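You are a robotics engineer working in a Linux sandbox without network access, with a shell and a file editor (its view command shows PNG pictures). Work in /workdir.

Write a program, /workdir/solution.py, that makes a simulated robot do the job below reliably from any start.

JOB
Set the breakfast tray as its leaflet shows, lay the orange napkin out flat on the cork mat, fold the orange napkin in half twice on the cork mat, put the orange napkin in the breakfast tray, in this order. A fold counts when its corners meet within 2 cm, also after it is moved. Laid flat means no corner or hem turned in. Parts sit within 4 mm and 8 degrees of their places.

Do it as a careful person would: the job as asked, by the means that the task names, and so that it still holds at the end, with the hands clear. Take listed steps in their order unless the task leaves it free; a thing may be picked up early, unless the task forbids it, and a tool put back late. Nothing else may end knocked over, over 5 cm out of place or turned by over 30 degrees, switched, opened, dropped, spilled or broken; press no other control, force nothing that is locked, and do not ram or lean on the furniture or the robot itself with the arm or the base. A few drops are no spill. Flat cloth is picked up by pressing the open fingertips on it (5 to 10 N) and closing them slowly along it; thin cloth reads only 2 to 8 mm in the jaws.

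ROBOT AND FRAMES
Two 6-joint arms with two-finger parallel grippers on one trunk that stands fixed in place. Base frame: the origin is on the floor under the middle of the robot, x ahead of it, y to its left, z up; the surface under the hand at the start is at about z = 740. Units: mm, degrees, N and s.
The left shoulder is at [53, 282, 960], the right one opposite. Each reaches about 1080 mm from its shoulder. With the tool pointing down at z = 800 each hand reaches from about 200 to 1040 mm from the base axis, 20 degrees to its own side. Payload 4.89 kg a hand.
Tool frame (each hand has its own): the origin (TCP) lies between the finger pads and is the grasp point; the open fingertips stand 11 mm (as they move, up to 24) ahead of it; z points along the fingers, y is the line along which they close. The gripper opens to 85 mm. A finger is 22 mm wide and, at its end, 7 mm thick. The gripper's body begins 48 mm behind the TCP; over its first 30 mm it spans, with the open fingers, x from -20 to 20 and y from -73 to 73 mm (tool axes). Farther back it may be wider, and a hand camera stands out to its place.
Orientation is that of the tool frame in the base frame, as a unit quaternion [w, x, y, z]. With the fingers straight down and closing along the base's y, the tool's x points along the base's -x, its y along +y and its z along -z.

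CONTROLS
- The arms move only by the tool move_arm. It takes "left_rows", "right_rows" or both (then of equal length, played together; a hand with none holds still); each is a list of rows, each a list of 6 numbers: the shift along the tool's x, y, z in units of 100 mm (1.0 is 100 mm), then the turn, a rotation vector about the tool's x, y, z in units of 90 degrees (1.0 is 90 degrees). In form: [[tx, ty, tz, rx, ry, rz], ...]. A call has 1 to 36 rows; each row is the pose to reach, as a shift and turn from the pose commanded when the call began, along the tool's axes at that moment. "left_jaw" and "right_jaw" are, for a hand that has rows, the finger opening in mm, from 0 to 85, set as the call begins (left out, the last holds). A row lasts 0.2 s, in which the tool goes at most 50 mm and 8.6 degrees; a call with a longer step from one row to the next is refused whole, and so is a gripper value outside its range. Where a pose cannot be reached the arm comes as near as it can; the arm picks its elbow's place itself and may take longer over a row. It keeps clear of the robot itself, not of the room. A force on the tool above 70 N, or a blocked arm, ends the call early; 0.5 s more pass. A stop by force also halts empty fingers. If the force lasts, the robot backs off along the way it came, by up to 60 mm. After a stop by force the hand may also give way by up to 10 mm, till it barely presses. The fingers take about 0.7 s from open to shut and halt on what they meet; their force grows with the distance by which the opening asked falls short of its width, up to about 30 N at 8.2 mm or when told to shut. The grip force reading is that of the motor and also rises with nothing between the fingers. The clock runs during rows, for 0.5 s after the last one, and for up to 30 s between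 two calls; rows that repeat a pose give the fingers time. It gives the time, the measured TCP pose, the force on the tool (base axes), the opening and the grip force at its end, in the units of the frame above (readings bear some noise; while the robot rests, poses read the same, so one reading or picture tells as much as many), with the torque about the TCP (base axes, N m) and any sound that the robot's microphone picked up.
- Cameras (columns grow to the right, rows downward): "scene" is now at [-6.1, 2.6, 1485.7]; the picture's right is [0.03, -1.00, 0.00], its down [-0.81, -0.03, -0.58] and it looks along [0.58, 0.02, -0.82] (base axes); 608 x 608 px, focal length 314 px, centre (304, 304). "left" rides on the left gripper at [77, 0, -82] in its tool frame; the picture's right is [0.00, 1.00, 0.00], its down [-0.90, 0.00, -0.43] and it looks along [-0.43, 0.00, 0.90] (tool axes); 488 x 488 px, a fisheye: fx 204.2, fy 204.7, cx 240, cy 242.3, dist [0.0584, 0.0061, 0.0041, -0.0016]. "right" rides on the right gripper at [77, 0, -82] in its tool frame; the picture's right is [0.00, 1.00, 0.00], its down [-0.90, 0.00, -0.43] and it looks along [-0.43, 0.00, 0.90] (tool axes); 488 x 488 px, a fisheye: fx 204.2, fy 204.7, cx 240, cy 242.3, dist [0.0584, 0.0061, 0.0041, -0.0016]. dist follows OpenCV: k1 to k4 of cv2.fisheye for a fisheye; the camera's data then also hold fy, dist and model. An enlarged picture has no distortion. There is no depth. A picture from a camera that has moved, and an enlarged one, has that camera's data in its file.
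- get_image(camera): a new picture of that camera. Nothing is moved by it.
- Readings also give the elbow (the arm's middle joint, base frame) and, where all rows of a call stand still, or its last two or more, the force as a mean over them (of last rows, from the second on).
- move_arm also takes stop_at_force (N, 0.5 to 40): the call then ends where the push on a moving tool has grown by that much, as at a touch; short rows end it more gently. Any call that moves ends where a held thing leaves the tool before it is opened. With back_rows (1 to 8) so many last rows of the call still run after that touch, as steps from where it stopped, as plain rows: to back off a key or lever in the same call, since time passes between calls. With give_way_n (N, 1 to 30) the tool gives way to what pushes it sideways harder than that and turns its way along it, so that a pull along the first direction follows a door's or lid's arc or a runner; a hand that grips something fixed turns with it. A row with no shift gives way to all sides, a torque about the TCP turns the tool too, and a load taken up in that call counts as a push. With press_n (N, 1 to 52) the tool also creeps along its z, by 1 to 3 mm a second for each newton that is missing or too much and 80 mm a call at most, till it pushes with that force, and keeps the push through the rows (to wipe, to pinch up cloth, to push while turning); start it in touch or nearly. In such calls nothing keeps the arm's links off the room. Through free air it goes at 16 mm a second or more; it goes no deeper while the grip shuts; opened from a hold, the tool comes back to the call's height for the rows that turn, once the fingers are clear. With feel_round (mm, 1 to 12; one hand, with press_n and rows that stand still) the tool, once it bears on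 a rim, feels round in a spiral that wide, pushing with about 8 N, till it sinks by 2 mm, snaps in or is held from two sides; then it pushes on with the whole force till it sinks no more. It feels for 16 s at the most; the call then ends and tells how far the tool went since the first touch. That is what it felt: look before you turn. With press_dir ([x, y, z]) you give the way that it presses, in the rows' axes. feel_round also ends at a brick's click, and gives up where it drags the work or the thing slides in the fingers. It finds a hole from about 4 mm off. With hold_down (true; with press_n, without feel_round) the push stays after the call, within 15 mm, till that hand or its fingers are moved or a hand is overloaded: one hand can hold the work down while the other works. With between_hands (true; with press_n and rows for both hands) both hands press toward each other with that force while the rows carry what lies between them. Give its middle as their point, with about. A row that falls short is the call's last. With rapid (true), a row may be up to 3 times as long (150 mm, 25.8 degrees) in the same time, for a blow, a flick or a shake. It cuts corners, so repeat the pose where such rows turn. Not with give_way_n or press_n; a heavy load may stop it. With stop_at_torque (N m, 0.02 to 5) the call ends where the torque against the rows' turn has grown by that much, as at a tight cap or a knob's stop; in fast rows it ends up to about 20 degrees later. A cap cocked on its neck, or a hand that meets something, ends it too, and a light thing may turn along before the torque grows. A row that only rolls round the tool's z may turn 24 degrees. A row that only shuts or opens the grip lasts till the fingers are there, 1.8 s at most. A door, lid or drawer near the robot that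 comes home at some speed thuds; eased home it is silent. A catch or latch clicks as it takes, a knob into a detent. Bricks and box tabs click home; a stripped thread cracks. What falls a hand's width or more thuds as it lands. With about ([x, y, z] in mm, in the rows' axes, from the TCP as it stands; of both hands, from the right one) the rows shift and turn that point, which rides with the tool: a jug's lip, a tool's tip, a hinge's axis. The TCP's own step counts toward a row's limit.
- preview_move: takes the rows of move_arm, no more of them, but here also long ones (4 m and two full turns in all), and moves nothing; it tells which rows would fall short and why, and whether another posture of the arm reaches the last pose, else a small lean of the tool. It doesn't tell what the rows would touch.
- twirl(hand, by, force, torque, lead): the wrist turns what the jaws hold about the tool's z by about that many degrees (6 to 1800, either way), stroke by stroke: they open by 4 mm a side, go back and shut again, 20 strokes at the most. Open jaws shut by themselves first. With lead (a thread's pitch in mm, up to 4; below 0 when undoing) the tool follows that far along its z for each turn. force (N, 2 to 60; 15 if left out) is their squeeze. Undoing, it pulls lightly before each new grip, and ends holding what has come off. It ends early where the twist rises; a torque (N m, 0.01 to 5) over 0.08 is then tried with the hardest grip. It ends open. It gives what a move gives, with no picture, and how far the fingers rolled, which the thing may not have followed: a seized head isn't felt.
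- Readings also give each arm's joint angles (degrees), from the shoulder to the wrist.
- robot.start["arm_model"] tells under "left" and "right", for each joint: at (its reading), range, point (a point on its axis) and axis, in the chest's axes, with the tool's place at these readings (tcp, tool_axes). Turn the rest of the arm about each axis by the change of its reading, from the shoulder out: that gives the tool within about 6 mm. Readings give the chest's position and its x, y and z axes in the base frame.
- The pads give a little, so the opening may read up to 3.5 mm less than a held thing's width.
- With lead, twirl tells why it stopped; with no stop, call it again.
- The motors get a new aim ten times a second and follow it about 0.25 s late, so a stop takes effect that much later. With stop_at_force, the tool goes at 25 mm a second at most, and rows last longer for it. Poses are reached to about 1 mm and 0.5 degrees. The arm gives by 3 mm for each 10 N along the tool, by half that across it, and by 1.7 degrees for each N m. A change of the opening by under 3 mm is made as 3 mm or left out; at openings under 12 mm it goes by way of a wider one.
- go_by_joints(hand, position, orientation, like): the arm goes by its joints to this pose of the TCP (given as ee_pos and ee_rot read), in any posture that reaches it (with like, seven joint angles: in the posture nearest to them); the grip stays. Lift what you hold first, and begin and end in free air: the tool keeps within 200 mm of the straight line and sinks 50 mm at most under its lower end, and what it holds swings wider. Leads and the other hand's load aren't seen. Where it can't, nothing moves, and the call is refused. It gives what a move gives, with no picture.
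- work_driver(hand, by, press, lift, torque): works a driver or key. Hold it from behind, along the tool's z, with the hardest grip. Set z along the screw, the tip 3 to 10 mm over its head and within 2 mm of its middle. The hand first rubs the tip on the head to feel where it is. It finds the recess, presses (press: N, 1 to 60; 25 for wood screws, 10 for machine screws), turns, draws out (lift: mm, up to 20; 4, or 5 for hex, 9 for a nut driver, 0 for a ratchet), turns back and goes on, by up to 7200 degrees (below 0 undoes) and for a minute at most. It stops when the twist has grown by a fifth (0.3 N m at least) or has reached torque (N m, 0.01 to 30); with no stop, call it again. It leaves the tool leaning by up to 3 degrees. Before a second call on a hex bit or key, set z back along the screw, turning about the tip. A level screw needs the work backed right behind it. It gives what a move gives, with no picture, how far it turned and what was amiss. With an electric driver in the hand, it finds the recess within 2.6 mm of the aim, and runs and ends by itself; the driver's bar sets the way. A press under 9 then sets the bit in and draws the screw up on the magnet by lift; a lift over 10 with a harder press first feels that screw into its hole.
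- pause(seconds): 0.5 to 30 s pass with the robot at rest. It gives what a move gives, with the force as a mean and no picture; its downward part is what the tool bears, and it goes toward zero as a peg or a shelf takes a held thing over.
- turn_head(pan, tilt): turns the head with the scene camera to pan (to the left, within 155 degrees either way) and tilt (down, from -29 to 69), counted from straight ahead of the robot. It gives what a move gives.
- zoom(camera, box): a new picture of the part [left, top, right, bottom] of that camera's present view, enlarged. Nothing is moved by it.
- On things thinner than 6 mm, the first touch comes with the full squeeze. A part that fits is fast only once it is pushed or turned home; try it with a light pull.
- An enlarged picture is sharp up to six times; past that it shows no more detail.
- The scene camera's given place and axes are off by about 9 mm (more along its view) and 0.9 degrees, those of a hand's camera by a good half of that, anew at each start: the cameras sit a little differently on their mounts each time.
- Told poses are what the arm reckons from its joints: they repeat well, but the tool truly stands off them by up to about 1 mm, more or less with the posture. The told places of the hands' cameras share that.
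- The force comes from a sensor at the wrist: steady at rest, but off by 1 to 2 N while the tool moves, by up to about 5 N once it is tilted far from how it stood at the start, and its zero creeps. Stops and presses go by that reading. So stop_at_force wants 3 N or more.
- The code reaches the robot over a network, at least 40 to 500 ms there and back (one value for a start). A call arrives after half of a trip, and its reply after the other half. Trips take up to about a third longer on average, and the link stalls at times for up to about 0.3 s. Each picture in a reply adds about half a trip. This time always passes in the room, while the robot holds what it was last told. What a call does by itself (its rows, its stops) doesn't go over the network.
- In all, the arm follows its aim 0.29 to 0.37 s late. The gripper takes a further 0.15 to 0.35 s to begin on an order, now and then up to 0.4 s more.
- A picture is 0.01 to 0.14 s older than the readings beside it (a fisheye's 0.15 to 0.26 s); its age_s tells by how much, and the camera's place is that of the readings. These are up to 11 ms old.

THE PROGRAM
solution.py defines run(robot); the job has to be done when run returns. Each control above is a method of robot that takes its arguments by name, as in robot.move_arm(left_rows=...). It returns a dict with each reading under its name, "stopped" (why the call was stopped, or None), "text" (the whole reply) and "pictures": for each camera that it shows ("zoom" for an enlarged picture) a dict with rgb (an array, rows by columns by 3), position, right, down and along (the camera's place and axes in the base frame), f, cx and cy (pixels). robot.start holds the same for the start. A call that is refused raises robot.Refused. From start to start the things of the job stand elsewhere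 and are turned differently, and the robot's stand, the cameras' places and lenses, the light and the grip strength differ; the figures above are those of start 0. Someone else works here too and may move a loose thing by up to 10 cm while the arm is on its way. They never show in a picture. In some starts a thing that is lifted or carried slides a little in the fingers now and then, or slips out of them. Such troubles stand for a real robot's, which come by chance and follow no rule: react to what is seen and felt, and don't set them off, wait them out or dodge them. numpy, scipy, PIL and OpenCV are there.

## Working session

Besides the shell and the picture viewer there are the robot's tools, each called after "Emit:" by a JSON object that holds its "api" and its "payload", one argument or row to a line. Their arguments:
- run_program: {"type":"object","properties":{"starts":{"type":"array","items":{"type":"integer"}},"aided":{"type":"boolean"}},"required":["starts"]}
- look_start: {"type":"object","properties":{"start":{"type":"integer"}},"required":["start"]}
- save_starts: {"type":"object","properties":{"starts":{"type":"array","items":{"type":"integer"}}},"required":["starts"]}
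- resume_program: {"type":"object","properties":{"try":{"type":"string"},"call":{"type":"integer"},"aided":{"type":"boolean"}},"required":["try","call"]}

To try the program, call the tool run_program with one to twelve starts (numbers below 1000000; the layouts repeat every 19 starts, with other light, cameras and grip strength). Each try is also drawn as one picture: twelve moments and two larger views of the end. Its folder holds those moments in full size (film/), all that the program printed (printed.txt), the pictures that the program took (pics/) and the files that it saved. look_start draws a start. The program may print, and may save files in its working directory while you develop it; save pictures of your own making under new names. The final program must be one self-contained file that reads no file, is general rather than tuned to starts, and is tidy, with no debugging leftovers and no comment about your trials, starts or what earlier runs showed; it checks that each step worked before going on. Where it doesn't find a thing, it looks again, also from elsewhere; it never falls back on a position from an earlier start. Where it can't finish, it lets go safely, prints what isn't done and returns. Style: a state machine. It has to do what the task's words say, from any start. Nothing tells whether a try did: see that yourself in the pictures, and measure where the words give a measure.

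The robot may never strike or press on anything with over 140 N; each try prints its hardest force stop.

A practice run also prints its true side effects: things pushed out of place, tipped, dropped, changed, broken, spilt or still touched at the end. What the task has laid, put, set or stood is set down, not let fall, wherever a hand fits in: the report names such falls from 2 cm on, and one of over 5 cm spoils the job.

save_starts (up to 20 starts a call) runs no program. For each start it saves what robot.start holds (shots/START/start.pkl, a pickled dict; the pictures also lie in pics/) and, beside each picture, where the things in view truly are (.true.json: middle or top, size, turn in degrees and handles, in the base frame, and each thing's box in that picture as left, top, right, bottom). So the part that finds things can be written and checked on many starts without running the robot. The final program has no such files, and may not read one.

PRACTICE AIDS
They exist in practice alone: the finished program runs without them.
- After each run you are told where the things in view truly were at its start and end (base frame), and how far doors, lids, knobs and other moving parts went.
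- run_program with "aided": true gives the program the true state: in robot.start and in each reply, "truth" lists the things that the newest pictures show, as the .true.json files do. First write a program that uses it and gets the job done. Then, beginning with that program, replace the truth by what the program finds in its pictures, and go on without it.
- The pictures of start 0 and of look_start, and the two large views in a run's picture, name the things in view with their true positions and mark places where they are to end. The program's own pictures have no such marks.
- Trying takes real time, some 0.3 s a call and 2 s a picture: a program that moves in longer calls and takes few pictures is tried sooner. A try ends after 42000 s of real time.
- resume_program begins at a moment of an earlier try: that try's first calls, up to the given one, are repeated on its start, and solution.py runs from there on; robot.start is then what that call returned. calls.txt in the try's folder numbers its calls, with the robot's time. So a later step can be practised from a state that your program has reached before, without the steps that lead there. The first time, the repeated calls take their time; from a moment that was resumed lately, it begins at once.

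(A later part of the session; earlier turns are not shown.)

```bash
cd /workdir && wc -l dev/p*.py && cat fin mf mx
```

```text
  181 dev/p1_base.py
  141 dev/p2_see.py
  229 dev/p3_parts.py
  140 dev/p4_cloth.py
  214 dev/p5_body.py
  456 dev/p6_tray.py
  642 dev/p7_napkin.py
   11 dev/p9_main.py
 2014 total
#!/bin/bash
cd /workdir; ./mk p1_base.py p2_see.py p3_parts.py p4_cloth.py p5_body.py p6_tray.py p7_napkin.py p9_main.py
#!/bin/bash
# full job with logging
cd /workdir; ./mk p1_base.py p2_see.py p3_parts.py p4_cloth.py p5_body.py p6_tray.py p7_napkin.py dbg.py e9.py
#!/bin/bash
cd /workdir; ./mk p1_base.py p2_see.py p3_parts.py p4_cloth.py p5_body.py p6_tray.py p7_napkin.py dbg.py $1
```

```bash
cd /workdir && cat dev/p7_napkin.py
```

```text
PINCH_OPENING = 52.0
PINCH_FORCE = 7.0

# depth: how far inside the cloth's outline the middle of the open fingers comes down.
# tilt: if the outer finger is tilted down beside the cloth, it sweeps all layers up against the inner one.
Pinch = namedtuple("Pinch", "opening depth tilt")
ON_TOP = Pinch(42.0, 0.0, 0.0)
WIDER = Pinch(54.0, 0.0, 0.0)
TWO_LAYERS = Pinch(42.0, 16.5, 1.5)
FOUR_LAYERS = Pinch(36.0, 14.0, 4.0)

RIDGE = 16.0
EDGE_INSET = 8.0
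CORNER_CLEARANCE = 65.0
LONGEST_HANG = 1.18 * NAPKIN_SIDE
RIGHTMOST = -165.0
JUT = 19.0
# How much a curl matters at the near right, far right, far left and near left corner, once folded.
CURL_WEIGHTS = (1.0, 0.3, 0.1, 0.3)
# The lower fingertip's way under the jutting end: (ahead of the table's edge, above the table's top).
SCOOP = ((-30, 30), (-30, -30), (-3, -30), (-3, -30), (-3, -14), (-6, 0), (-6, 7))
SCOOP_GAPE = 42.0
# The second fold's way: (share of the span, height per span, share of the hand's first slant).
PAGE_TURN = ((0.03, 0.1, 1), (0.2, 0.29, 0.8), (0.5, 0.38, 0), (0.8, 0.23, -0.7), (0.95, 0.07, -0.7), (1, 0, -0.7))


def beside(edge, inset=EDGE_INSET):
    """The place, just inside an edge, for a pinch that closes along that edge."""
    return Corner(edge.tip + inset * heading(edge.inward), edge.inward + 90)


def turned_to(yaw, closing):
    """The hand's heading nearest to `yaw` at which its fingers close along the bearing `closing`."""
    return yaw + wrap(closing - 90.0 - yaw, 180.0)


def poised(hand, hold, opening, height):
    """The pose that has both fingertips at the same height above a hold."""
    down = leaning(hand, hold, opening, level_tips=True)
    return within_reach(hand, Pose(down.p + 11 * abs(down.R[2, 0]) * UP - height * down.R[:, 2], down.R))


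def pinchable(hand, hold, opening, inside):
    """The hold, or the least turned one a little further `inside`, that level fingertips reach; or None."""
    for turn in sorted(range(-90, 91, 10), key=abs):
        option = Hold(hold.tip + opening / 2 * abs(np.sin(np.radians(turn))) * inside, hold.yaw + turn)
        pose = poised(hand, option, opening, 0)
        if norm(level(pose.p + tip_length(opening) * pose.R[:, 2] - option.tip)) < 3:
            return option
    return None


class ClothHandling(PartRighting):
    """The moves by which the hands watch, pinch, carry and lay the napkin."""

    def __init__(self, body):
        super().__init__(body)
        self.holds = {}

    def effort(self, tips):
        """How awkward it is to have the fingertips at {hand: place}."""
        cost = sum(strain(hand, tip) ** 2 / 50 + 0.01 * norm(tip - shoulder(hand)) for hand, tip in tips.items())
        if len(tips) == 2:
            outward = bearing(sum(unit(tip - shoulder(hand)) for hand, tip in tips.items()))
            cost += 4 * (wrap(bearing(tips["left"] - tips["right"]) - outward - 90) / 45) ** 8
        return cost

    def share_out(self, items, place=lambda item: item):
        """Gives one or two items to the hands that reach their places best."""
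        options = [dict(zip(hands, items)) for hands in itertools.permutations(SIDE, len(items))]
        return min(options, key=lambda option: self.effort({hand: place(option[hand]) for hand in option}))

    def best_hand(self, *places):
        return min((hand for hand in SIDE if hand not in self.holds),
                   key=lambda hand: sum(self.effort({hand: place}) for place in places))

    def approach(self, goals, jaws):
        """Brings hands to their goals, once an idle hand is out of their way."""
        idle = {hand: self.parking(hand) for hand in SIDE if hand not in goals and hand not in self.holds}
        goals = {**idle, **goals}

        def one_by_one():
            return all([self.body.travel({hand: goal}, HOVER_Z, settle=2) for hand, goal in goals.items()])

        return self.body.travel(goals, HOVER_Z, jaws=jaws, settle=2) or one_by_one() or one_by_one()

    def watch(self, around, half):
        """The napkin as a free hand sees it from above, or None."""
        hand = self.best_hand(around)
        eye = around + sum(60 * unit(around - hold.tip) for hold in self.holds.values())
        self.approach({hand: camera_over(hand, at_height(eye, TABLE_Z + 1.2 * half), bearing(eye - shoulder(hand)))}, 85)
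        return find_cloth(self.body.zoom(hand, circle(around, half)), around, 1.3 * half)

    def off_rim(self, hold, opening, inside):
        """The hold, moved `inside` till neither finger comes down on the tray's rim."""
        fingers = np.outer((-1, 1), (opening / 2 + 4) * heading(hold.yaw + 90))
        tips = (hold.tip + shift * inside for shift in range(0, 46, 3))
        tip = next((tip for tip in tips if np.abs(self.tray.outside_by(tip + fingers) + 3).min() > 18), hold.tip)
        return hold._replace(tip=self.surface(tip))

    def pinch(self, corners, kind=ON_TOP, yaw=None):
        """Pinches the cloth at {hand: corner}; tells whether every hand has got it."""
        body, opening = self.body, kind.opening
        sweep = opening / 2 if kind.tilt else 0.0

        def hold(hand):
            corner = corners[hand]
            easy = bearing(corner.tip - shoulder(hand))
            partner = {**self.holds, **corners}.get(OTHER[hand])
            if partner:
                camera_away = 0.7 if norm(partner.tip - corner.tip) < 180 else 0.3 * (len(corners) - 1)
                easy += camera_away * wrap(bearing(partner.tip - corner.tip) - easy)
            tip, inside = corner.tip + (kind.depth + sweep) * heading(corner.inward), heading(corner.inward - 90)
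            wanted = Hold(tip, turned_to(easy if yaw is None else yaw, corner.inward))
            return pinchable(hand, self.off_rim(wanted, opening, inside), opening, inside)

        def pose(hand, height):
            (place, turn), inward = poised(hand, holds[hand], opening, height), corners[hand].inward
            outer_finger_down = spin(heading(inward - 90), kind.tilt)
            return Pose(place - sweep * heading(inward), outer_finger_down @ turn)

        holds = {hand: hold(hand) for hand in corners}
        if not (all(holds.values()) and self.approach({hand: pose(hand, 45) for hand in corners}, opening)
                and body.move({hand: [pose(hand, 5)] for hand in corners}, speed=120)):
            return False
        body.stay(corners, 3, press_n=PINCH_FORCE)
        step = {hand: sweep / 3 * heading(corner.inward) for hand, corner in corners.items()}
        for share in (2 / 3, 1 / 3) if sweep else (1 / 3,):
            body.nudge(step, 3, share * opening, press_n=PINCH_FORCE)
        body.nudge(step, 3, 0)
        body.nudge(dict.fromkeys(corners, 14 * UP), 4)
        self.holds.update(holds)
        return self.gripping()

    def seize(self, corners, yaw=None):
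        """Pinches, and pinches more widely with a hand that has come up empty."""
        for kind in (ON_TOP, WIDER):
            if self.pinch(corners, kind, yaw):
                return True
            self.release([hand for hand in corners if self.body.opening(hand) <= 0.4])
            corners = {hand: corner for hand, corner in corners.items() if hand not in self.holds}
            if not corners:
                break
        return False

    def press_corner(self, tip, inward, clearance):
        """Strokes outward over a corner, at a clearance from the mat, and presses it down."""
        opening, inside = 30.0, heading(inward)
        for hand in sorted(SIDE, key=lambda hand: self.effort({hand: tip})):
            yaw = turned_to(bearing(tip - shoulder(hand)), inward)
            hold = pinchable(hand, Hold(self.surface(tip + 27 * inside), yaw), opening, inside)
            if hold:
                ready, *stroke = (poised(hand, hold._replace(tip=hold.tip + back * inside), opening, clearance + up)
                                  for back, up in ((48, 45), (42, 12), (22, 2), (0, 0)))
                if self.approach({hand: ready}, opening) and self.body.move({hand: stroke}, 60):
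                    self.body.stay([hand], 6, press_n=5)
                    self.body.nudge({hand: 30 * UP}, 3)
                return

    def gripping(self):
        return all(self.body.opening(hand) > 0.4 for hand in self.holds)

    def carry(self, stages, speed=200.0):
        """Takes the holding hands through [{hand: hold}]; tells whether they still have the cloth."""
        paths = {hand: [] for hand in self.holds}
        for stage in stages:
            count = 1 + int(max(max(norm(stage[hand].tip - hold.tip) / (speed * ROW_SECONDS),
                                    norm(np.subtract(stage[hand][1:], hold[1:])) / ROW_TURN)
                                for hand, hold in self.holds.items()))
            for hand, hold in self.holds.items():
                steps = zip(*(np.linspace(now, then, count + 1) for now, then in zip(hold, stage[hand])))
                paths[hand] += [leaning(hand, Hold(*step)) for step in steps][1:]
            self.holds = dict(stage)
        for _ in range(3):
            if self.body.move(paths, speed=245):
                return self.gripping()
            if not (self.body.felt_slip() and self.gripping()):
                break
            done = np.argmin(sum(norm([pose.p - self.body.pose(hand).p for pose in paths[hand]]) for hand in paths))
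            paths = {hand: path[done:] for hand, path in paths.items()}
        return False

    def lifted(self, height):
        return {hand: hold._replace(tip=at_height(hold.tip, MAT_Z + height)) for hand, hold in self.holds.items()}

    def release(self, hands=SIDE):
        """Opens hands and lifts them off; the last ones to carry the cloth set it down first."""
        body = self.body
        hands = [hand for hand in hands if self.holds.pop(hand, None)]
        drops = {hand: MAT_Z + 50 - body.pose(hand).p[2] for hand in hands if body.opening(hand) > 0.4}
        if not self.holds and any(drop < -10 for drop in drops.values()):
            body.move({hand: [within_reach(hand, body.shifted(hand, drop * UP))] for hand, drop in drops.items()}, 150)
        if hands:
            body.stay(hands, 2, jaws=PINCH_OPENING)
            body.move({hand: [body.raised(hand, HOVER_Z - 50)] for hand in hands}, speed=100)

    def abreast(self, middle, way, width):
        """The places of the holding hands on either side of `middle`, across the bearing `way`."""
        if len(self.holds) == 1:
            return dict.fromkeys(self.holds, middle)
        return self.share_out([middle + side * width / 2 * heading(way + 90.0) for side in (-1, 1)])

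    def lay_effort(self, tail, way, width, length, drag):
        ends = self.abreast(tail + length * heading(way), way, width)
        starts = {hand: tip + (length + 15) * UP - (length + drag) * heading(way) for hand, tip in ends.items()}
        local = self.mat.local(np.array([*ends.values(), *starts.values()]))
        astray = np.maximum(np.maximum((-195, RIGHTMOST) - local, local - (210, 400)), 0)
        return self.effort(ends) + self.effort(starts) / 2 + np.sum(astray ** 2) / 10

    def plan_lay(self, width, length, drag, worker, turns):
        """Where to leave the cloth's tail for the worker hand, and which way to draw it."""
        def cost(option):
            tail, way = option
            ends = self.abreast(tail + length * heading(way), way, width)
            tails = tail + np.outer((-30, 110), heading(way))
            widest = self.mat.local(tail + 0.5 * length * heading(way))
            return (self.lay_effort(tail, way, width, length, drag)
                    + 3 * self.effort({**ends, worker: (tail + ends.get(worker, tail)) / 2})
                    + 0.05 * norm(tail - self.mat.centre)
                    + 5 * np.maximum(self.mat.outside_by(tails), 0).sum() + np.sum(np.minimum(widest + 50, 0) ** 2) / 5)

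        spots = itertools.product(range(-120, 151, 30), repeat=2)
        return min(((self.mat.point(*spot, MAT_Z), self.mat.yaw + turn)
                    for spot in spots for turn in turns), key=cost)

    def tauten(self):
        """Draws the hands apart till they feel the cloth between them; tells how much width that gained."""
        apart = unit(self.holds["left"].tip - self.holds["right"].tip)

        def wider(by):
            return {hand: hold._replace(tip=hold.tip + by / 2 * SIDE[hand] * apart) for hand, hold in self.holds.items()}

        def span():
            return (self.body.fingertips("left") - self.body.fingertips("right")) @ apart

        before = span()
        self.body.move({hand: [leaning(hand, hold)] for hand, hold in wider(130).items()}, speed=10, stop_at_force=3.5)
        gain = span() - before - 5
        self.holds = wider(gain)
        return gain

    def lay(self, tail, way, width, length, drag, slack=False, flap=0.0, sides=None):
        """Lets the held cloth hang free, then draws it along `way` while lowering it.

        A flap that hangs in front of the hands is kept off the table till the end.
        `sides` may tell in which direction from the middle each hand is to be.
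        """
        def stages(*path):
            return [{hand: self.holds[hand]._replace(tip=tail + ahead * heading(way) + width / 2 * side + height * UP,
                                                     yaw=yaws[hand])
                     for hand, side in sides.items()} for ahead, height in path]

        head = tail + length * heading(way)
        sides = sides or {hand: unit(tip - head) for hand, tip in self.abreast(head, way, width).items()}
        if len(sides) == 1:
            yaws = {hand: turned_to(bearing(head - shoulder(hand)), way) for hand in sides}
        else:
            turn = wrap(bearing(sides["left"]) - bearing(self.holds["left"].tip - self.holds["right"].tip))
            yaws = {hand: hold.yaw + turn for hand, hold in self.holds.items()}
        hanging, touching = (-drag, length + 20), (55 - drag, length - 25)
        if not (self.carry([self.lifted(0.7 * length)]) and self.carry(stages(hanging) * 5)):
            return False
        if slack:
            width += self.tauten()
            rightmost = self.mat.local(head + width / 2 * sides["right"])[1]
            tail = tail + max(RIGHTMOST - rightmost, 0) * self.mat.left
        return (self.carry(stages(hanging, hanging, touching, (length + 35 - drag, 25 + flap)), 130)
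                and self.carry(stages((length - 15, 15 + flap), (length, 6), (length, 6)), 80))


class NapkinSpreading(ClothHandling):
    """States that lay the napkin out flat on the mat. They pinch clear of its corners, which would stay creased."""

    def __init__(self, body):
        super().__init__(body)
        self.cloth = self.expected = self.tail = self.length = self.hook = None
        self.worker, self.spreadings = "right", 0
        self.just_spread, self.gaps = False, []

    def find_napkin(self):
        tries = self.attempt("find the napkin", 8)
        self.steps_done = 1
        self.release()
        cloth = self.watch(self.mat.point(0, (280, 0, -300, 450)[tries % 4], MAT_Z), 300)
< truncated lines 286-370 >
... tip."""
        tries = self.attempt("get hold of an edge of the napkin", 24)
        self.length = LONGEST_HANG
        self.worker = self.best_hand(self.tail.tip, self.mat.point(0, 300))
        clearance = CORNER_CLEARANCE if self.cloth.area > 0.22 * NAPKIN_SIDE ** 2 else CORNER_CLEARANCE / 2
        edges = [self.cloth.along_from(self.tail, way * clearance) for way in (-1, 1)]
        edge, other = sorted(edges, key=lambda edge: abs(edge.angle - 180) - norm(edge.tip - self.tail.tip)
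                             - 0.1 * edge.tip @ self.mat.ahead + 50 * (abs(self.mat.outside_by(edge.tip)) < 30))
        if not self.seize({self.worker: beside(edge, 13 + 6 * (tries % 3 == 2))}):
            return self.regroup if tries % 2 else self.inspect_napkin
        if (edge.tip - other.tip) @ self.mat.ahead > 0:
            self.worker = OTHER[self.worker]
        return self.lay_across if len(self.holds) == 2 else self.draw_out

    def lay_across(self):
        """Stretches the napkin between both hands, and lays it down with its tail toward the robot."""
        width, length = norm(level(self.holds["left"].tip - self.holds["right"].tip)) - 20, 0.8 * NAPKIN_SIDE
        tail, way = self.plan_lay(width, length, 70, self.worker, range(-45, 46, 15))
        if not self.lay(tail, way, width, length, 70, slack=True):
            return self.regroup
        self.expected = (self.holds["left"].tip + self.holds["right"].tip - length * heading(way)) / 2 - 6 * UP
        self.release([self.worker])
        self.cloth = self.watch(self.expected, 230)
        if not self.cloth or self.near_sides():
            return self.inspect_napkin
        self.tail = self.cloth.farthest_corner(-heading(way - 25 * SIDE[self.worker]))
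        return self.take_next_edge

    def take_next_edge(self):
        """Moves the free hand on to the edge on its own side of the tail; now and then it starts afresh."""
        if self.attempt("work along the napkin's edges", 32) % 4 == 3:
            return self.regroup
        hand, self.worker = self.worker, OTHER[self.worker]
        edge = self.cloth.along_from(self.tail, -SIDE[hand] * CORNER_CLEARANCE)
        return self.lay_across if self.seize({hand: beside(edge, 10)}) else self.regroup

    def seize_sides(self):
        return self.seize(self.share_out([beside(edge) for edge in self.near_sides()], lambda grip: grip.tip))

    def take_sides(self):
        return self.spread if self.seize_sides() else self.sides_missed

    def turn_over(self):
        """Has the napkin laid on its other face, so that what is tucked under comes on top."""
        self.just_spread = False
        return self.lay_across if self.seize_sides() else self.sides_missed

    def turn_round(self):
        """Has the napkin spread anew with a side hem toward the robot, if possible the one by the blunt corner."""
        def grips(far):
            edges = self.cloth.sides_by_hem(self.mat.yaw + 90 * SIDE[far], CORNER_CLEARANCE) or []
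            return dict(zip((OTHER[far], far), sorted(map(beside, edges), key=lambda edge: edge.tip @ self.mat.ahead)))

        def cost(option):
            return (sum(strain(hand, edge.tip) ** 2 / 100 for hand, edge in option.items())
                    + min(norm(edge.tip - self.hook) for edge in option.values()))

        best = min(filter(None, map(grips, SIDE)), key=cost, default=None)
        return self.spread if best and self.seize(best, self.mat.yaw) else self.sides_missed

    def sides_missed(self):
        """Looks again, and after every second miss starts afresh from the napkin's middle."""
        self.release()
        return self.take_heap if self.attempt("get hold of the napkin's sides", 12) % 2 else self.inspect_napkin

    def spread(self):
        """Lays the napkin toward the robot, so that the flap in front of the hands unfolds over the table's edge."""
        length = NAPKIN_SIDE - CORNER_CLEARANCE - RIDGE
        width = norm(self.holds["left"].tip - self.holds["right"].tip) - 8
        tail = self.mat.point(TABLE_FRONT - 30 + length, 0, MAT_Z)
        self.expected = self.mat.point(-80, 0, MAT_Z)
        if not self.lay(tail, self.mat.yaw + 180, width, length, 90, slack=True, flap=40):
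            return self.regroup
        self.release(self.share_out([self.mat.point(100, 0, MAT_Z)]))
        self.cloth = self.watch(self.expected, 220)
        if not self.cloth or self.cloth.area < 0.5 * NAPKIN_SIDE ** 2:
            return self.regroup
        self.release()
        self.spreadings += 1
        self.just_spread, self.gaps = True, []
        return self.slide_back

    def slide_back(self):
        """Presses on the napkin near its far hem, and slides it to the middle of the mat."""
        body = self.body
        hem = self.cloth.side_facing(self.mat.ahead)
        start, end = hem.tip - 40 * self.mat.ahead, self.mat.point(NAPKIN_SIDE / 2 - 40, 0, MAT_Z)
        hand = self.best_hand(start, end)
        hold = Hold(start, self.mat.yaw)
        last = poised(hand, hold._replace(tip=end), 85, 3)
        first = Pose(last.p + start - end, last.R)
        if self.approach({hand: above(first, 40)}, 85) and body.move({hand: [first]}, 120):
            body.stay([hand], 2, press_n=4)
            body.nudge({hand: end - start}, 16, press_n=4)
            body.nudge({hand: 30 * UP}, 2)
        self.expected = self.mat.point(0, 0, MAT_Z)
        return self.inspect_napkin


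class NapkinServing(NapkinSpreading):
    """States that fold the napkin and put it in the tray."""

    def __init__(self, body):
        super().__init__(body)
        self.closed_side = None
        self.bite = self.grips_tried = 0

    def scoop_hold(self, left, slant, ahead, up, opening):
        """The hand, and the slanted hold that has its lower fingertip this far from the table's edge."""
        tip = self.mat.point(TABLE_FRONT + ahead, left, TABLE_Z + up)
        hand = self.best_hand(self.mat.point(200, left))
        yaw = turned_to(bearing(tip - shoulder(hand)), self.mat.yaw)
        across = spin(self.mat.left, -slant) @ self.mat.ahead
        return hand, Hold(tip + opening / 2 * across, yaw, slant * np.sign(wrap(self.mat.yaw - yaw)))

    def scoop_way(self, left, slant):
        """The hand, its opening, and the poses that take its lower finger under the jutting end."""
        opening = SCOOP_GAPE / np.sin(np.radians(slant))
        holds = [self.scoop_hold(left, slant, *place, opening) for place in SCOOP]
        return holds[0][0], opening, [leaning(*hold, opening) for hold in holds]

    def scoop_slant(self, left):
        """The greatest slant for which the trunk leaves room; 0 if there is none."""
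        for slant in range(55, 33, -3):
            hand, _, poses = self.scoop_way(left, slant)
            if all(clear_of_trunk(hand, pose) for pose in poses):
                return slant
        return 0

    def plan_strip(self):
        """Where to lay the napkin once folded: if the trunk leaves room, with one end over the table's edge."""
        left = max((0, -20, -40), key=lambda left: self.scoop_slant(left + 15))
        return self.mat.point(TABLE_FRONT - JUT + NAPKIN_SIDE / 2 if self.scoop_slant(left + 15) else 0, left, MAT_Z)

    def far_hand(self, turn):
        """The hand that takes the side facing `turn`, which is to be the strip's far end."""
        return self.best_hand(self.mat.point(NAPKIN_SIDE / 2, 0)) if turn == 0 else "left" if turn > 0 else "right"

    def fold_cost(self, turn):
        """How ill it suits to fold the napkin turned by so much: a curled corner must not end on top."""
        curls = np.maximum(np.roll(self.gaps, -turn // 90) - 6, 0)
        far, half = self.far_hand(turn), NAPKIN_SIDE / 2 * self.mat.ahead
        places = (far, self.expected + half), (OTHER[far], self.cloth.centre - spin(UP, turn) @ half)
        return curls @ CURL_WEIGHTS + abs(turn) / 45 + sum(strain(*place) ** 2 for place in places) / 1000

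    def fold_once(self):
        """Pinches up both ends of the fold line, and lays the two hanging halves down on each other."""
        self.steps_done, self.grips_tried, self.expected = 2, -1, self.plan_strip()
        mat, half, turn = self.mat, NAPKIN_SIDE / 2, min((0, 90, -90), key=self.fold_cost)
        far = self.far_hand(turn)
        sides = {far: mat.ahead, OTHER[far]: -mat.ahead}
        edges = {hand: beside(self.cloth.side_facing(spin(UP, turn) @ side)) for hand, side in sides.items()}
        width = norm(edges["left"].tip - edges["right"].tip)
        if not self.pinch(edges, yaw=mat.yaw + turn if turn else None):
            return self.inspect_napkin
        laid = self.lay(self.expected + half / 2 * mat.left, mat.yaw - 90, width, half - RIDGE, 70, sides=sides)
        return self.check_strip if laid else self.regroup

    def check_strip(self):
        self.release()
        self.cloth, half = self.watch(self.expected, 210), NAPKIN_SIDE / 2
        self.grips_tried += 1
        if not (self.grips_tried < 3 and self.cloth
                and self.cloth.is_neat((half - 11, half + 11), (NAPKIN_SIDE - 18, NAPKIN_SIDE + 18), 20)):
            return self.inspect_napkin
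        return self.scoop_end if self.jut() > 5 else self.sweep_end

    def strip_end(self, sign):
        """The place to hold at the strip's far (1) or near (-1) end."""
        outward = sign * self.mat.ahead
        crease = self.cloth.corner_facing(outward - self.mat.left)
        bulge = ((self.cloth.outline[norm(self.cloth.outline - crease) < 80] - crease) @ self.mat.left).min()
        return self.cloth.edge_near(crease + (83 + bulge) * self.mat.left, bearing(-outward))

    def jut(self):
        return TABLE_FRONT + NAPKIN_SIDE - self.mat.local(self.strip_end(1).tip)[0]

    def scoop_end(self):
        """Brings a finger up under the end that juts over the table's edge, and grips both layers flat."""
        body, left = self.body, self.mat.local(self.strip_end(-1).tip)[1]
        slant = max(self.scoop_slant(left) - 7 * self.grips_tried, 31)
        hand, opening, (ready, *way_in) = self.scoop_way(left, slant)
        if not (self.approach({hand: ready}, opening) and body.move({hand: way_in}, 60, settle=1)):
            return self.check_strip
        for narrower in np.linspace(opening, 20, 4)[1:]:
            _, hold = self.scoop_hold(left, slant, *SCOOP[-1], narrower)
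            body.move({hand: [body.pose(hand), leaning(hand, hold, narrower)]}, 15, narrower)
        body.stay([hand], jaws=0)
        self.holds[hand], self.bite = hold, self.jut()
        return self.fold_twice if self.gripping() else self.check_strip

    def sweep_end(self):
        """Sweeps up an end that lies on the mat."""
        end, self.bite = self.strip_end(-1), TWO_LAYERS.depth + TWO_LAYERS.opening / 2
        hand = self.best_hand(end.tip, self.strip_end(1).tip)
        return self.fold_twice if self.pinch({hand: end}, TWO_LAYERS) else self.check_strip

    def fold_twice(self):
        """Turns the held end of the strip over onto the other end."""
        (hand, (start, yaw, slant)), = self.holds.items()
        ahead, far_end = self.mat.ahead, self.strip_end(1).tip
        open_corner = self.cloth.farthest_corner(ahead + 0.6 * self.mat.left).tip
        span = ((open_corner - start) @ ahead - self.bite + 4) * ahead + 5 * self.mat.left
        holds = [Hold(at_height(start + share * span, MAT_Z + 12 + rise * norm(span)), yaw, tilt * slant)
                 for share, rise, tilt in PAGE_TURN]
        if self.carry([{hand: hold} for hold in holds], 100):
            self.body.stay([hand], jaws=20)
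            self.body.move({hand: [leaning(hand, holds[-1]._replace(tip=holds[-1].tip + 12 * (ahead + UP)))]}, 30)
        self.release()
        self.expected, self.closed_side = far_end - NAPKIN_SIDE / 4 * ahead, heading(self.mat.yaw - 135)
        self.cloth = self.watch(self.expected, 160)
        return self.press_top_corner if self.is_square() else self.inspect_napkin

    def is_square(self):
        side = (NAPKIN_SIDE / 2 - 12, NAPKIN_SIDE / 2 + 21)
        return self.cloth is not None and self.cloth.is_neat(side, side, 16)

    def press_top_corner(self):
        """Presses down the one corner that no other layer weighs on."""
        tip = self.cloth.corner_facing(-self.closed_side)
        self.press_corner(tip, bearing(self.cloth.centre - tip), 11)
        self.cloth = self.watch(self.cloth.centre, 160)
        return self.check_tray if self.is_square() else self.inspect_napkin

    def check_tray(self):
        """Makes sure where the tray stands now."""
        self.attempt("find the tray again", 3)
        self.steps_done = 3
        self.approach({"right": camera_over("right", self.tray.point(-30, 30, 1050), self.tray.yaw)}, 85)
        rough = find_slab(self.body.look("right"), TRAY_SIZE, self.tray.centre, self.tray.yaw)
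        view = self.body.zoom("right", circle(self.tray.centre, 250))
        tray, seen = max((refine_slab(view, guess) for guess in (self.tray, rough) if guess), key=lambda fit: fit[1])
        if seen < 0.3:
            return self.check_tray
        self.tray = tray
        return self.serve

    def serve(self):
        """Draws the folded napkin by its closed corner, low over the rim and into the tray."""
        self.attempt("put the napkin in the tray", 6)
        corner = self.cloth.corner_facing(self.closed_side)
        way, goal, lead = bearing(corner - self.cloth.centre), self.tray.point(0, 38, TRAY_FLOOR_Z), 74.0
        if self.pinch({"right": Corner(corner, way + 180)}, FOUR_LAYERS):
            stages = [self.lifted(20)]
            tip, yaw, _ = self.holds["right"]
            while norm(goal - tip + lead * heading(way)) > 110 and len(stages) < 25:
                turn = np.clip(wrap(bearing(goal - tip) - way), -20, 20)
                way, yaw = way + turn, yaw + turn
                tip = at_height(tip + 30 * heading(way), MAT_Z + 45)
                stages.append({"right": Hold(tip, yaw)})
            stages += [{"right": Hold(goal + share * lead * heading(way) + height * UP, yaw)}
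                       for share, height in ((0.3, 35), (1, 10))][len(stages) == 1:]
            self.carry(stages, 80)
            self.closed_side = heading(way + wrap(yaw_of(self.body.pose("right")) - yaw))
            self.expected = at_height(self.body.fingertips("right") - lead * self.closed_side, TRAY_FLOOR_Z)
        self.release()
        return self.check_served

    def check_served(self):
        self.cloth = self.watch(self.expected, 160)
        if not self.is_square():
            return self.inspect_napkin
        if self.tray.outside_by(self.cloth.outline).max() > 0:
            return self.serve
        self.steps_done = 4
        return None

    def stand_clear(self):
        """Sets down whatever the hands hold, and takes them away from the work."""
        self.release()
        if self.holding():
            self.start_over()
        self.approach({}, 85)
```

```bash
cd /workdir && sed -n 280,372p dev/p7_napkin.py; cat dev/p9_main.py
```

```text
    def find_napkin(self):
        tries = self.attempt("find the napkin", 8)
        self.steps_done = 1
        self.release()
        cloth = self.watch(self.mat.point(0, (280, 0, -300, 450)[tries % 4], MAT_Z), 300)
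        if cloth is None:
            return self.find_napkin
        self.expected = cloth.centre
        return self.inspect_napkin

    def near_sides(self):
        return self.cloth.sides_by_hem(self.mat.yaw + 180, CORNER_CLEARANCE)

    def inspect_napkin(self):
        self.attempt("lay the napkin out flat", 30)
        self.steps_done = 1
        self.release()
        self.cloth = cloth = self.watch(self.expected, 250)
        if cloth is None:
            return self.find_napkin
        self.expected, moved = cloth.centre, norm(cloth.centre - self.expected)
        if moved > 80:
            return self.inspect_napkin
        whole = (NAPKIN_SIDE - 15, NAPKIN_SIDE + 15)
        if cloth.measures(whole, whole, 45):
            return self.inspect_corners if self.mat.outside_by(cloth.outline).max() < -3 else self.slide_back
        spread_in_vain, self.just_spread = self.just_spread, False
        if self.near_sides():
            return self.turn_over if spread_in_vain else self.take_sides
        if cloth.area < 0.35 * NAPKIN_SIDE ** 2 or not cloth.corners():
            return self.take_heap
        self.tail = min(cloth.corners(), key=lambda tail: 2 * abs(tail.angle - 90) - norm(tail.tip - cloth.centre))
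        return self.take_edge

    def corner_gap(self, tip):
        """How far the cloth falls short of a corner. It is seen from outside, so that a raised tip counts too."""
        hand = "left" if (tip - self.cloth.centre) @ self.mat.left > 0 else "right"
        outside = SIDE[hand] * self.mat.left
        self.approach({hand: camera_over(hand, at_height(tip + 200 * outside, HOVER_Z - 20), bearing(-outside))}, 85)
        return (find_cloth(self.body.zoom(hand, circle(tip, 85)), tip, 55) or self.cloth).gap_to(tip)

    def inspect_corners(self):
        """Presses curled corners down while that helps; one that stays blunt has to be drawn over the table's edge."""
        cloth, before = self.cloth, max(self.gaps, default=np.inf)
        tips = [cloth.corner_facing(heading(self.mat.yaw + turn)) for turn in (-135, -45, 45, 135)]
        self.gaps = [self.corner_gap(tip) for tip in tips]
        curled = [tip for tip, gap in zip(tips, self.gaps) if gap > 14 or cloth.is_blunt(tip)]
        if curled and max(self.gaps) < before - 3:
            for tip in curled:
                self.press_corner(tip, bearing(cloth.centre - tip), 3)
            return self.inspect_napkin
        hooks = [tip for tip, gap in zip(tips, self.gaps) if gap > 22 or cloth.is_blunt(tip)]
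        self.hook = max(hooks, key=cloth.gap_to, default=None)
        if self.hook is None or self.spreadings >= 7 or not self.near_sides():
            return self.fold_once
        return self.turn_round if (self.hook - cloth.centre) @ self.mat.ahead > 0 else self.turn_over

    def regroup(self):
        """Goes on with a hand that still has the napkin, if there is one."""
        holders = [hand for hand in self.holds if self.body.opening(hand) > 0.4]
        self.release(set(SIDE) - set(holders[:1]))
        self.approach({}, 85)
        self.length = LONGEST_HANG
        return self.draw_out if holders else self.inspect_napkin

    def take_heap(self):
        self.length = 0.9 * NAPKIN_SIDE
        hand = self.best_hand(self.cloth.centre)
        middle = Corner(self.cloth.centre, bearing(self.cloth.centre - shoulder(hand)) + 90)
        return self.draw_out if self.seize({hand: middle}) else self.inspect_napkin

    def draw_out(self):
        """Hangs the napkin from one hand and lays it out long; a corner ends up as its tail."""
        (holder,), (self.worker,) = self.holds, set(SIDE) - set(self.holds)
        tail, way = self.plan_lay(0, self.length, 140, self.worker, range(0, 360, 15))
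        self.expected = tail + 0.55 * self.length * heading(way)
        self.cloth = self.lay(tail, way, 0, self.length, 140) and self.watch(tail + 100 * heading(way), 200)
        if self.cloth:
            reach = norm(self.holds[holder].tip - self.cloth.outline).max()
            if reach < 0.91 * NAPKIN_SIDE:
                self.release()
            if reach < NAPKIN_SIDE / 2:
                self.cloth = self.watch(self.cloth.centre, 200)
        if not self.cloth:
            return self.inspect_napkin
        self.tail = self.cloth.farthest_corner(-heading(way))
        return self.take_edge

    def take_edge(self):
        """Pinches the straighter of the two edges that meet at the tail; a tight bundle is taken nearer its tip."""
        tries = self.attempt("get hold of an edge of the napkin", 24)
        self.length = LONGEST_HANG


def run(robot):
    job = NapkinServing(Body(robot))
    state = job.find_mat
    try:
        while state:
            state = state()
    except (Stuck, robot.Refused) as trouble:
        print(f"Stopped: {trouble}. Not done: {', '.join(STEPS[job.steps_done:])}.")
    job.stand_clear()
```

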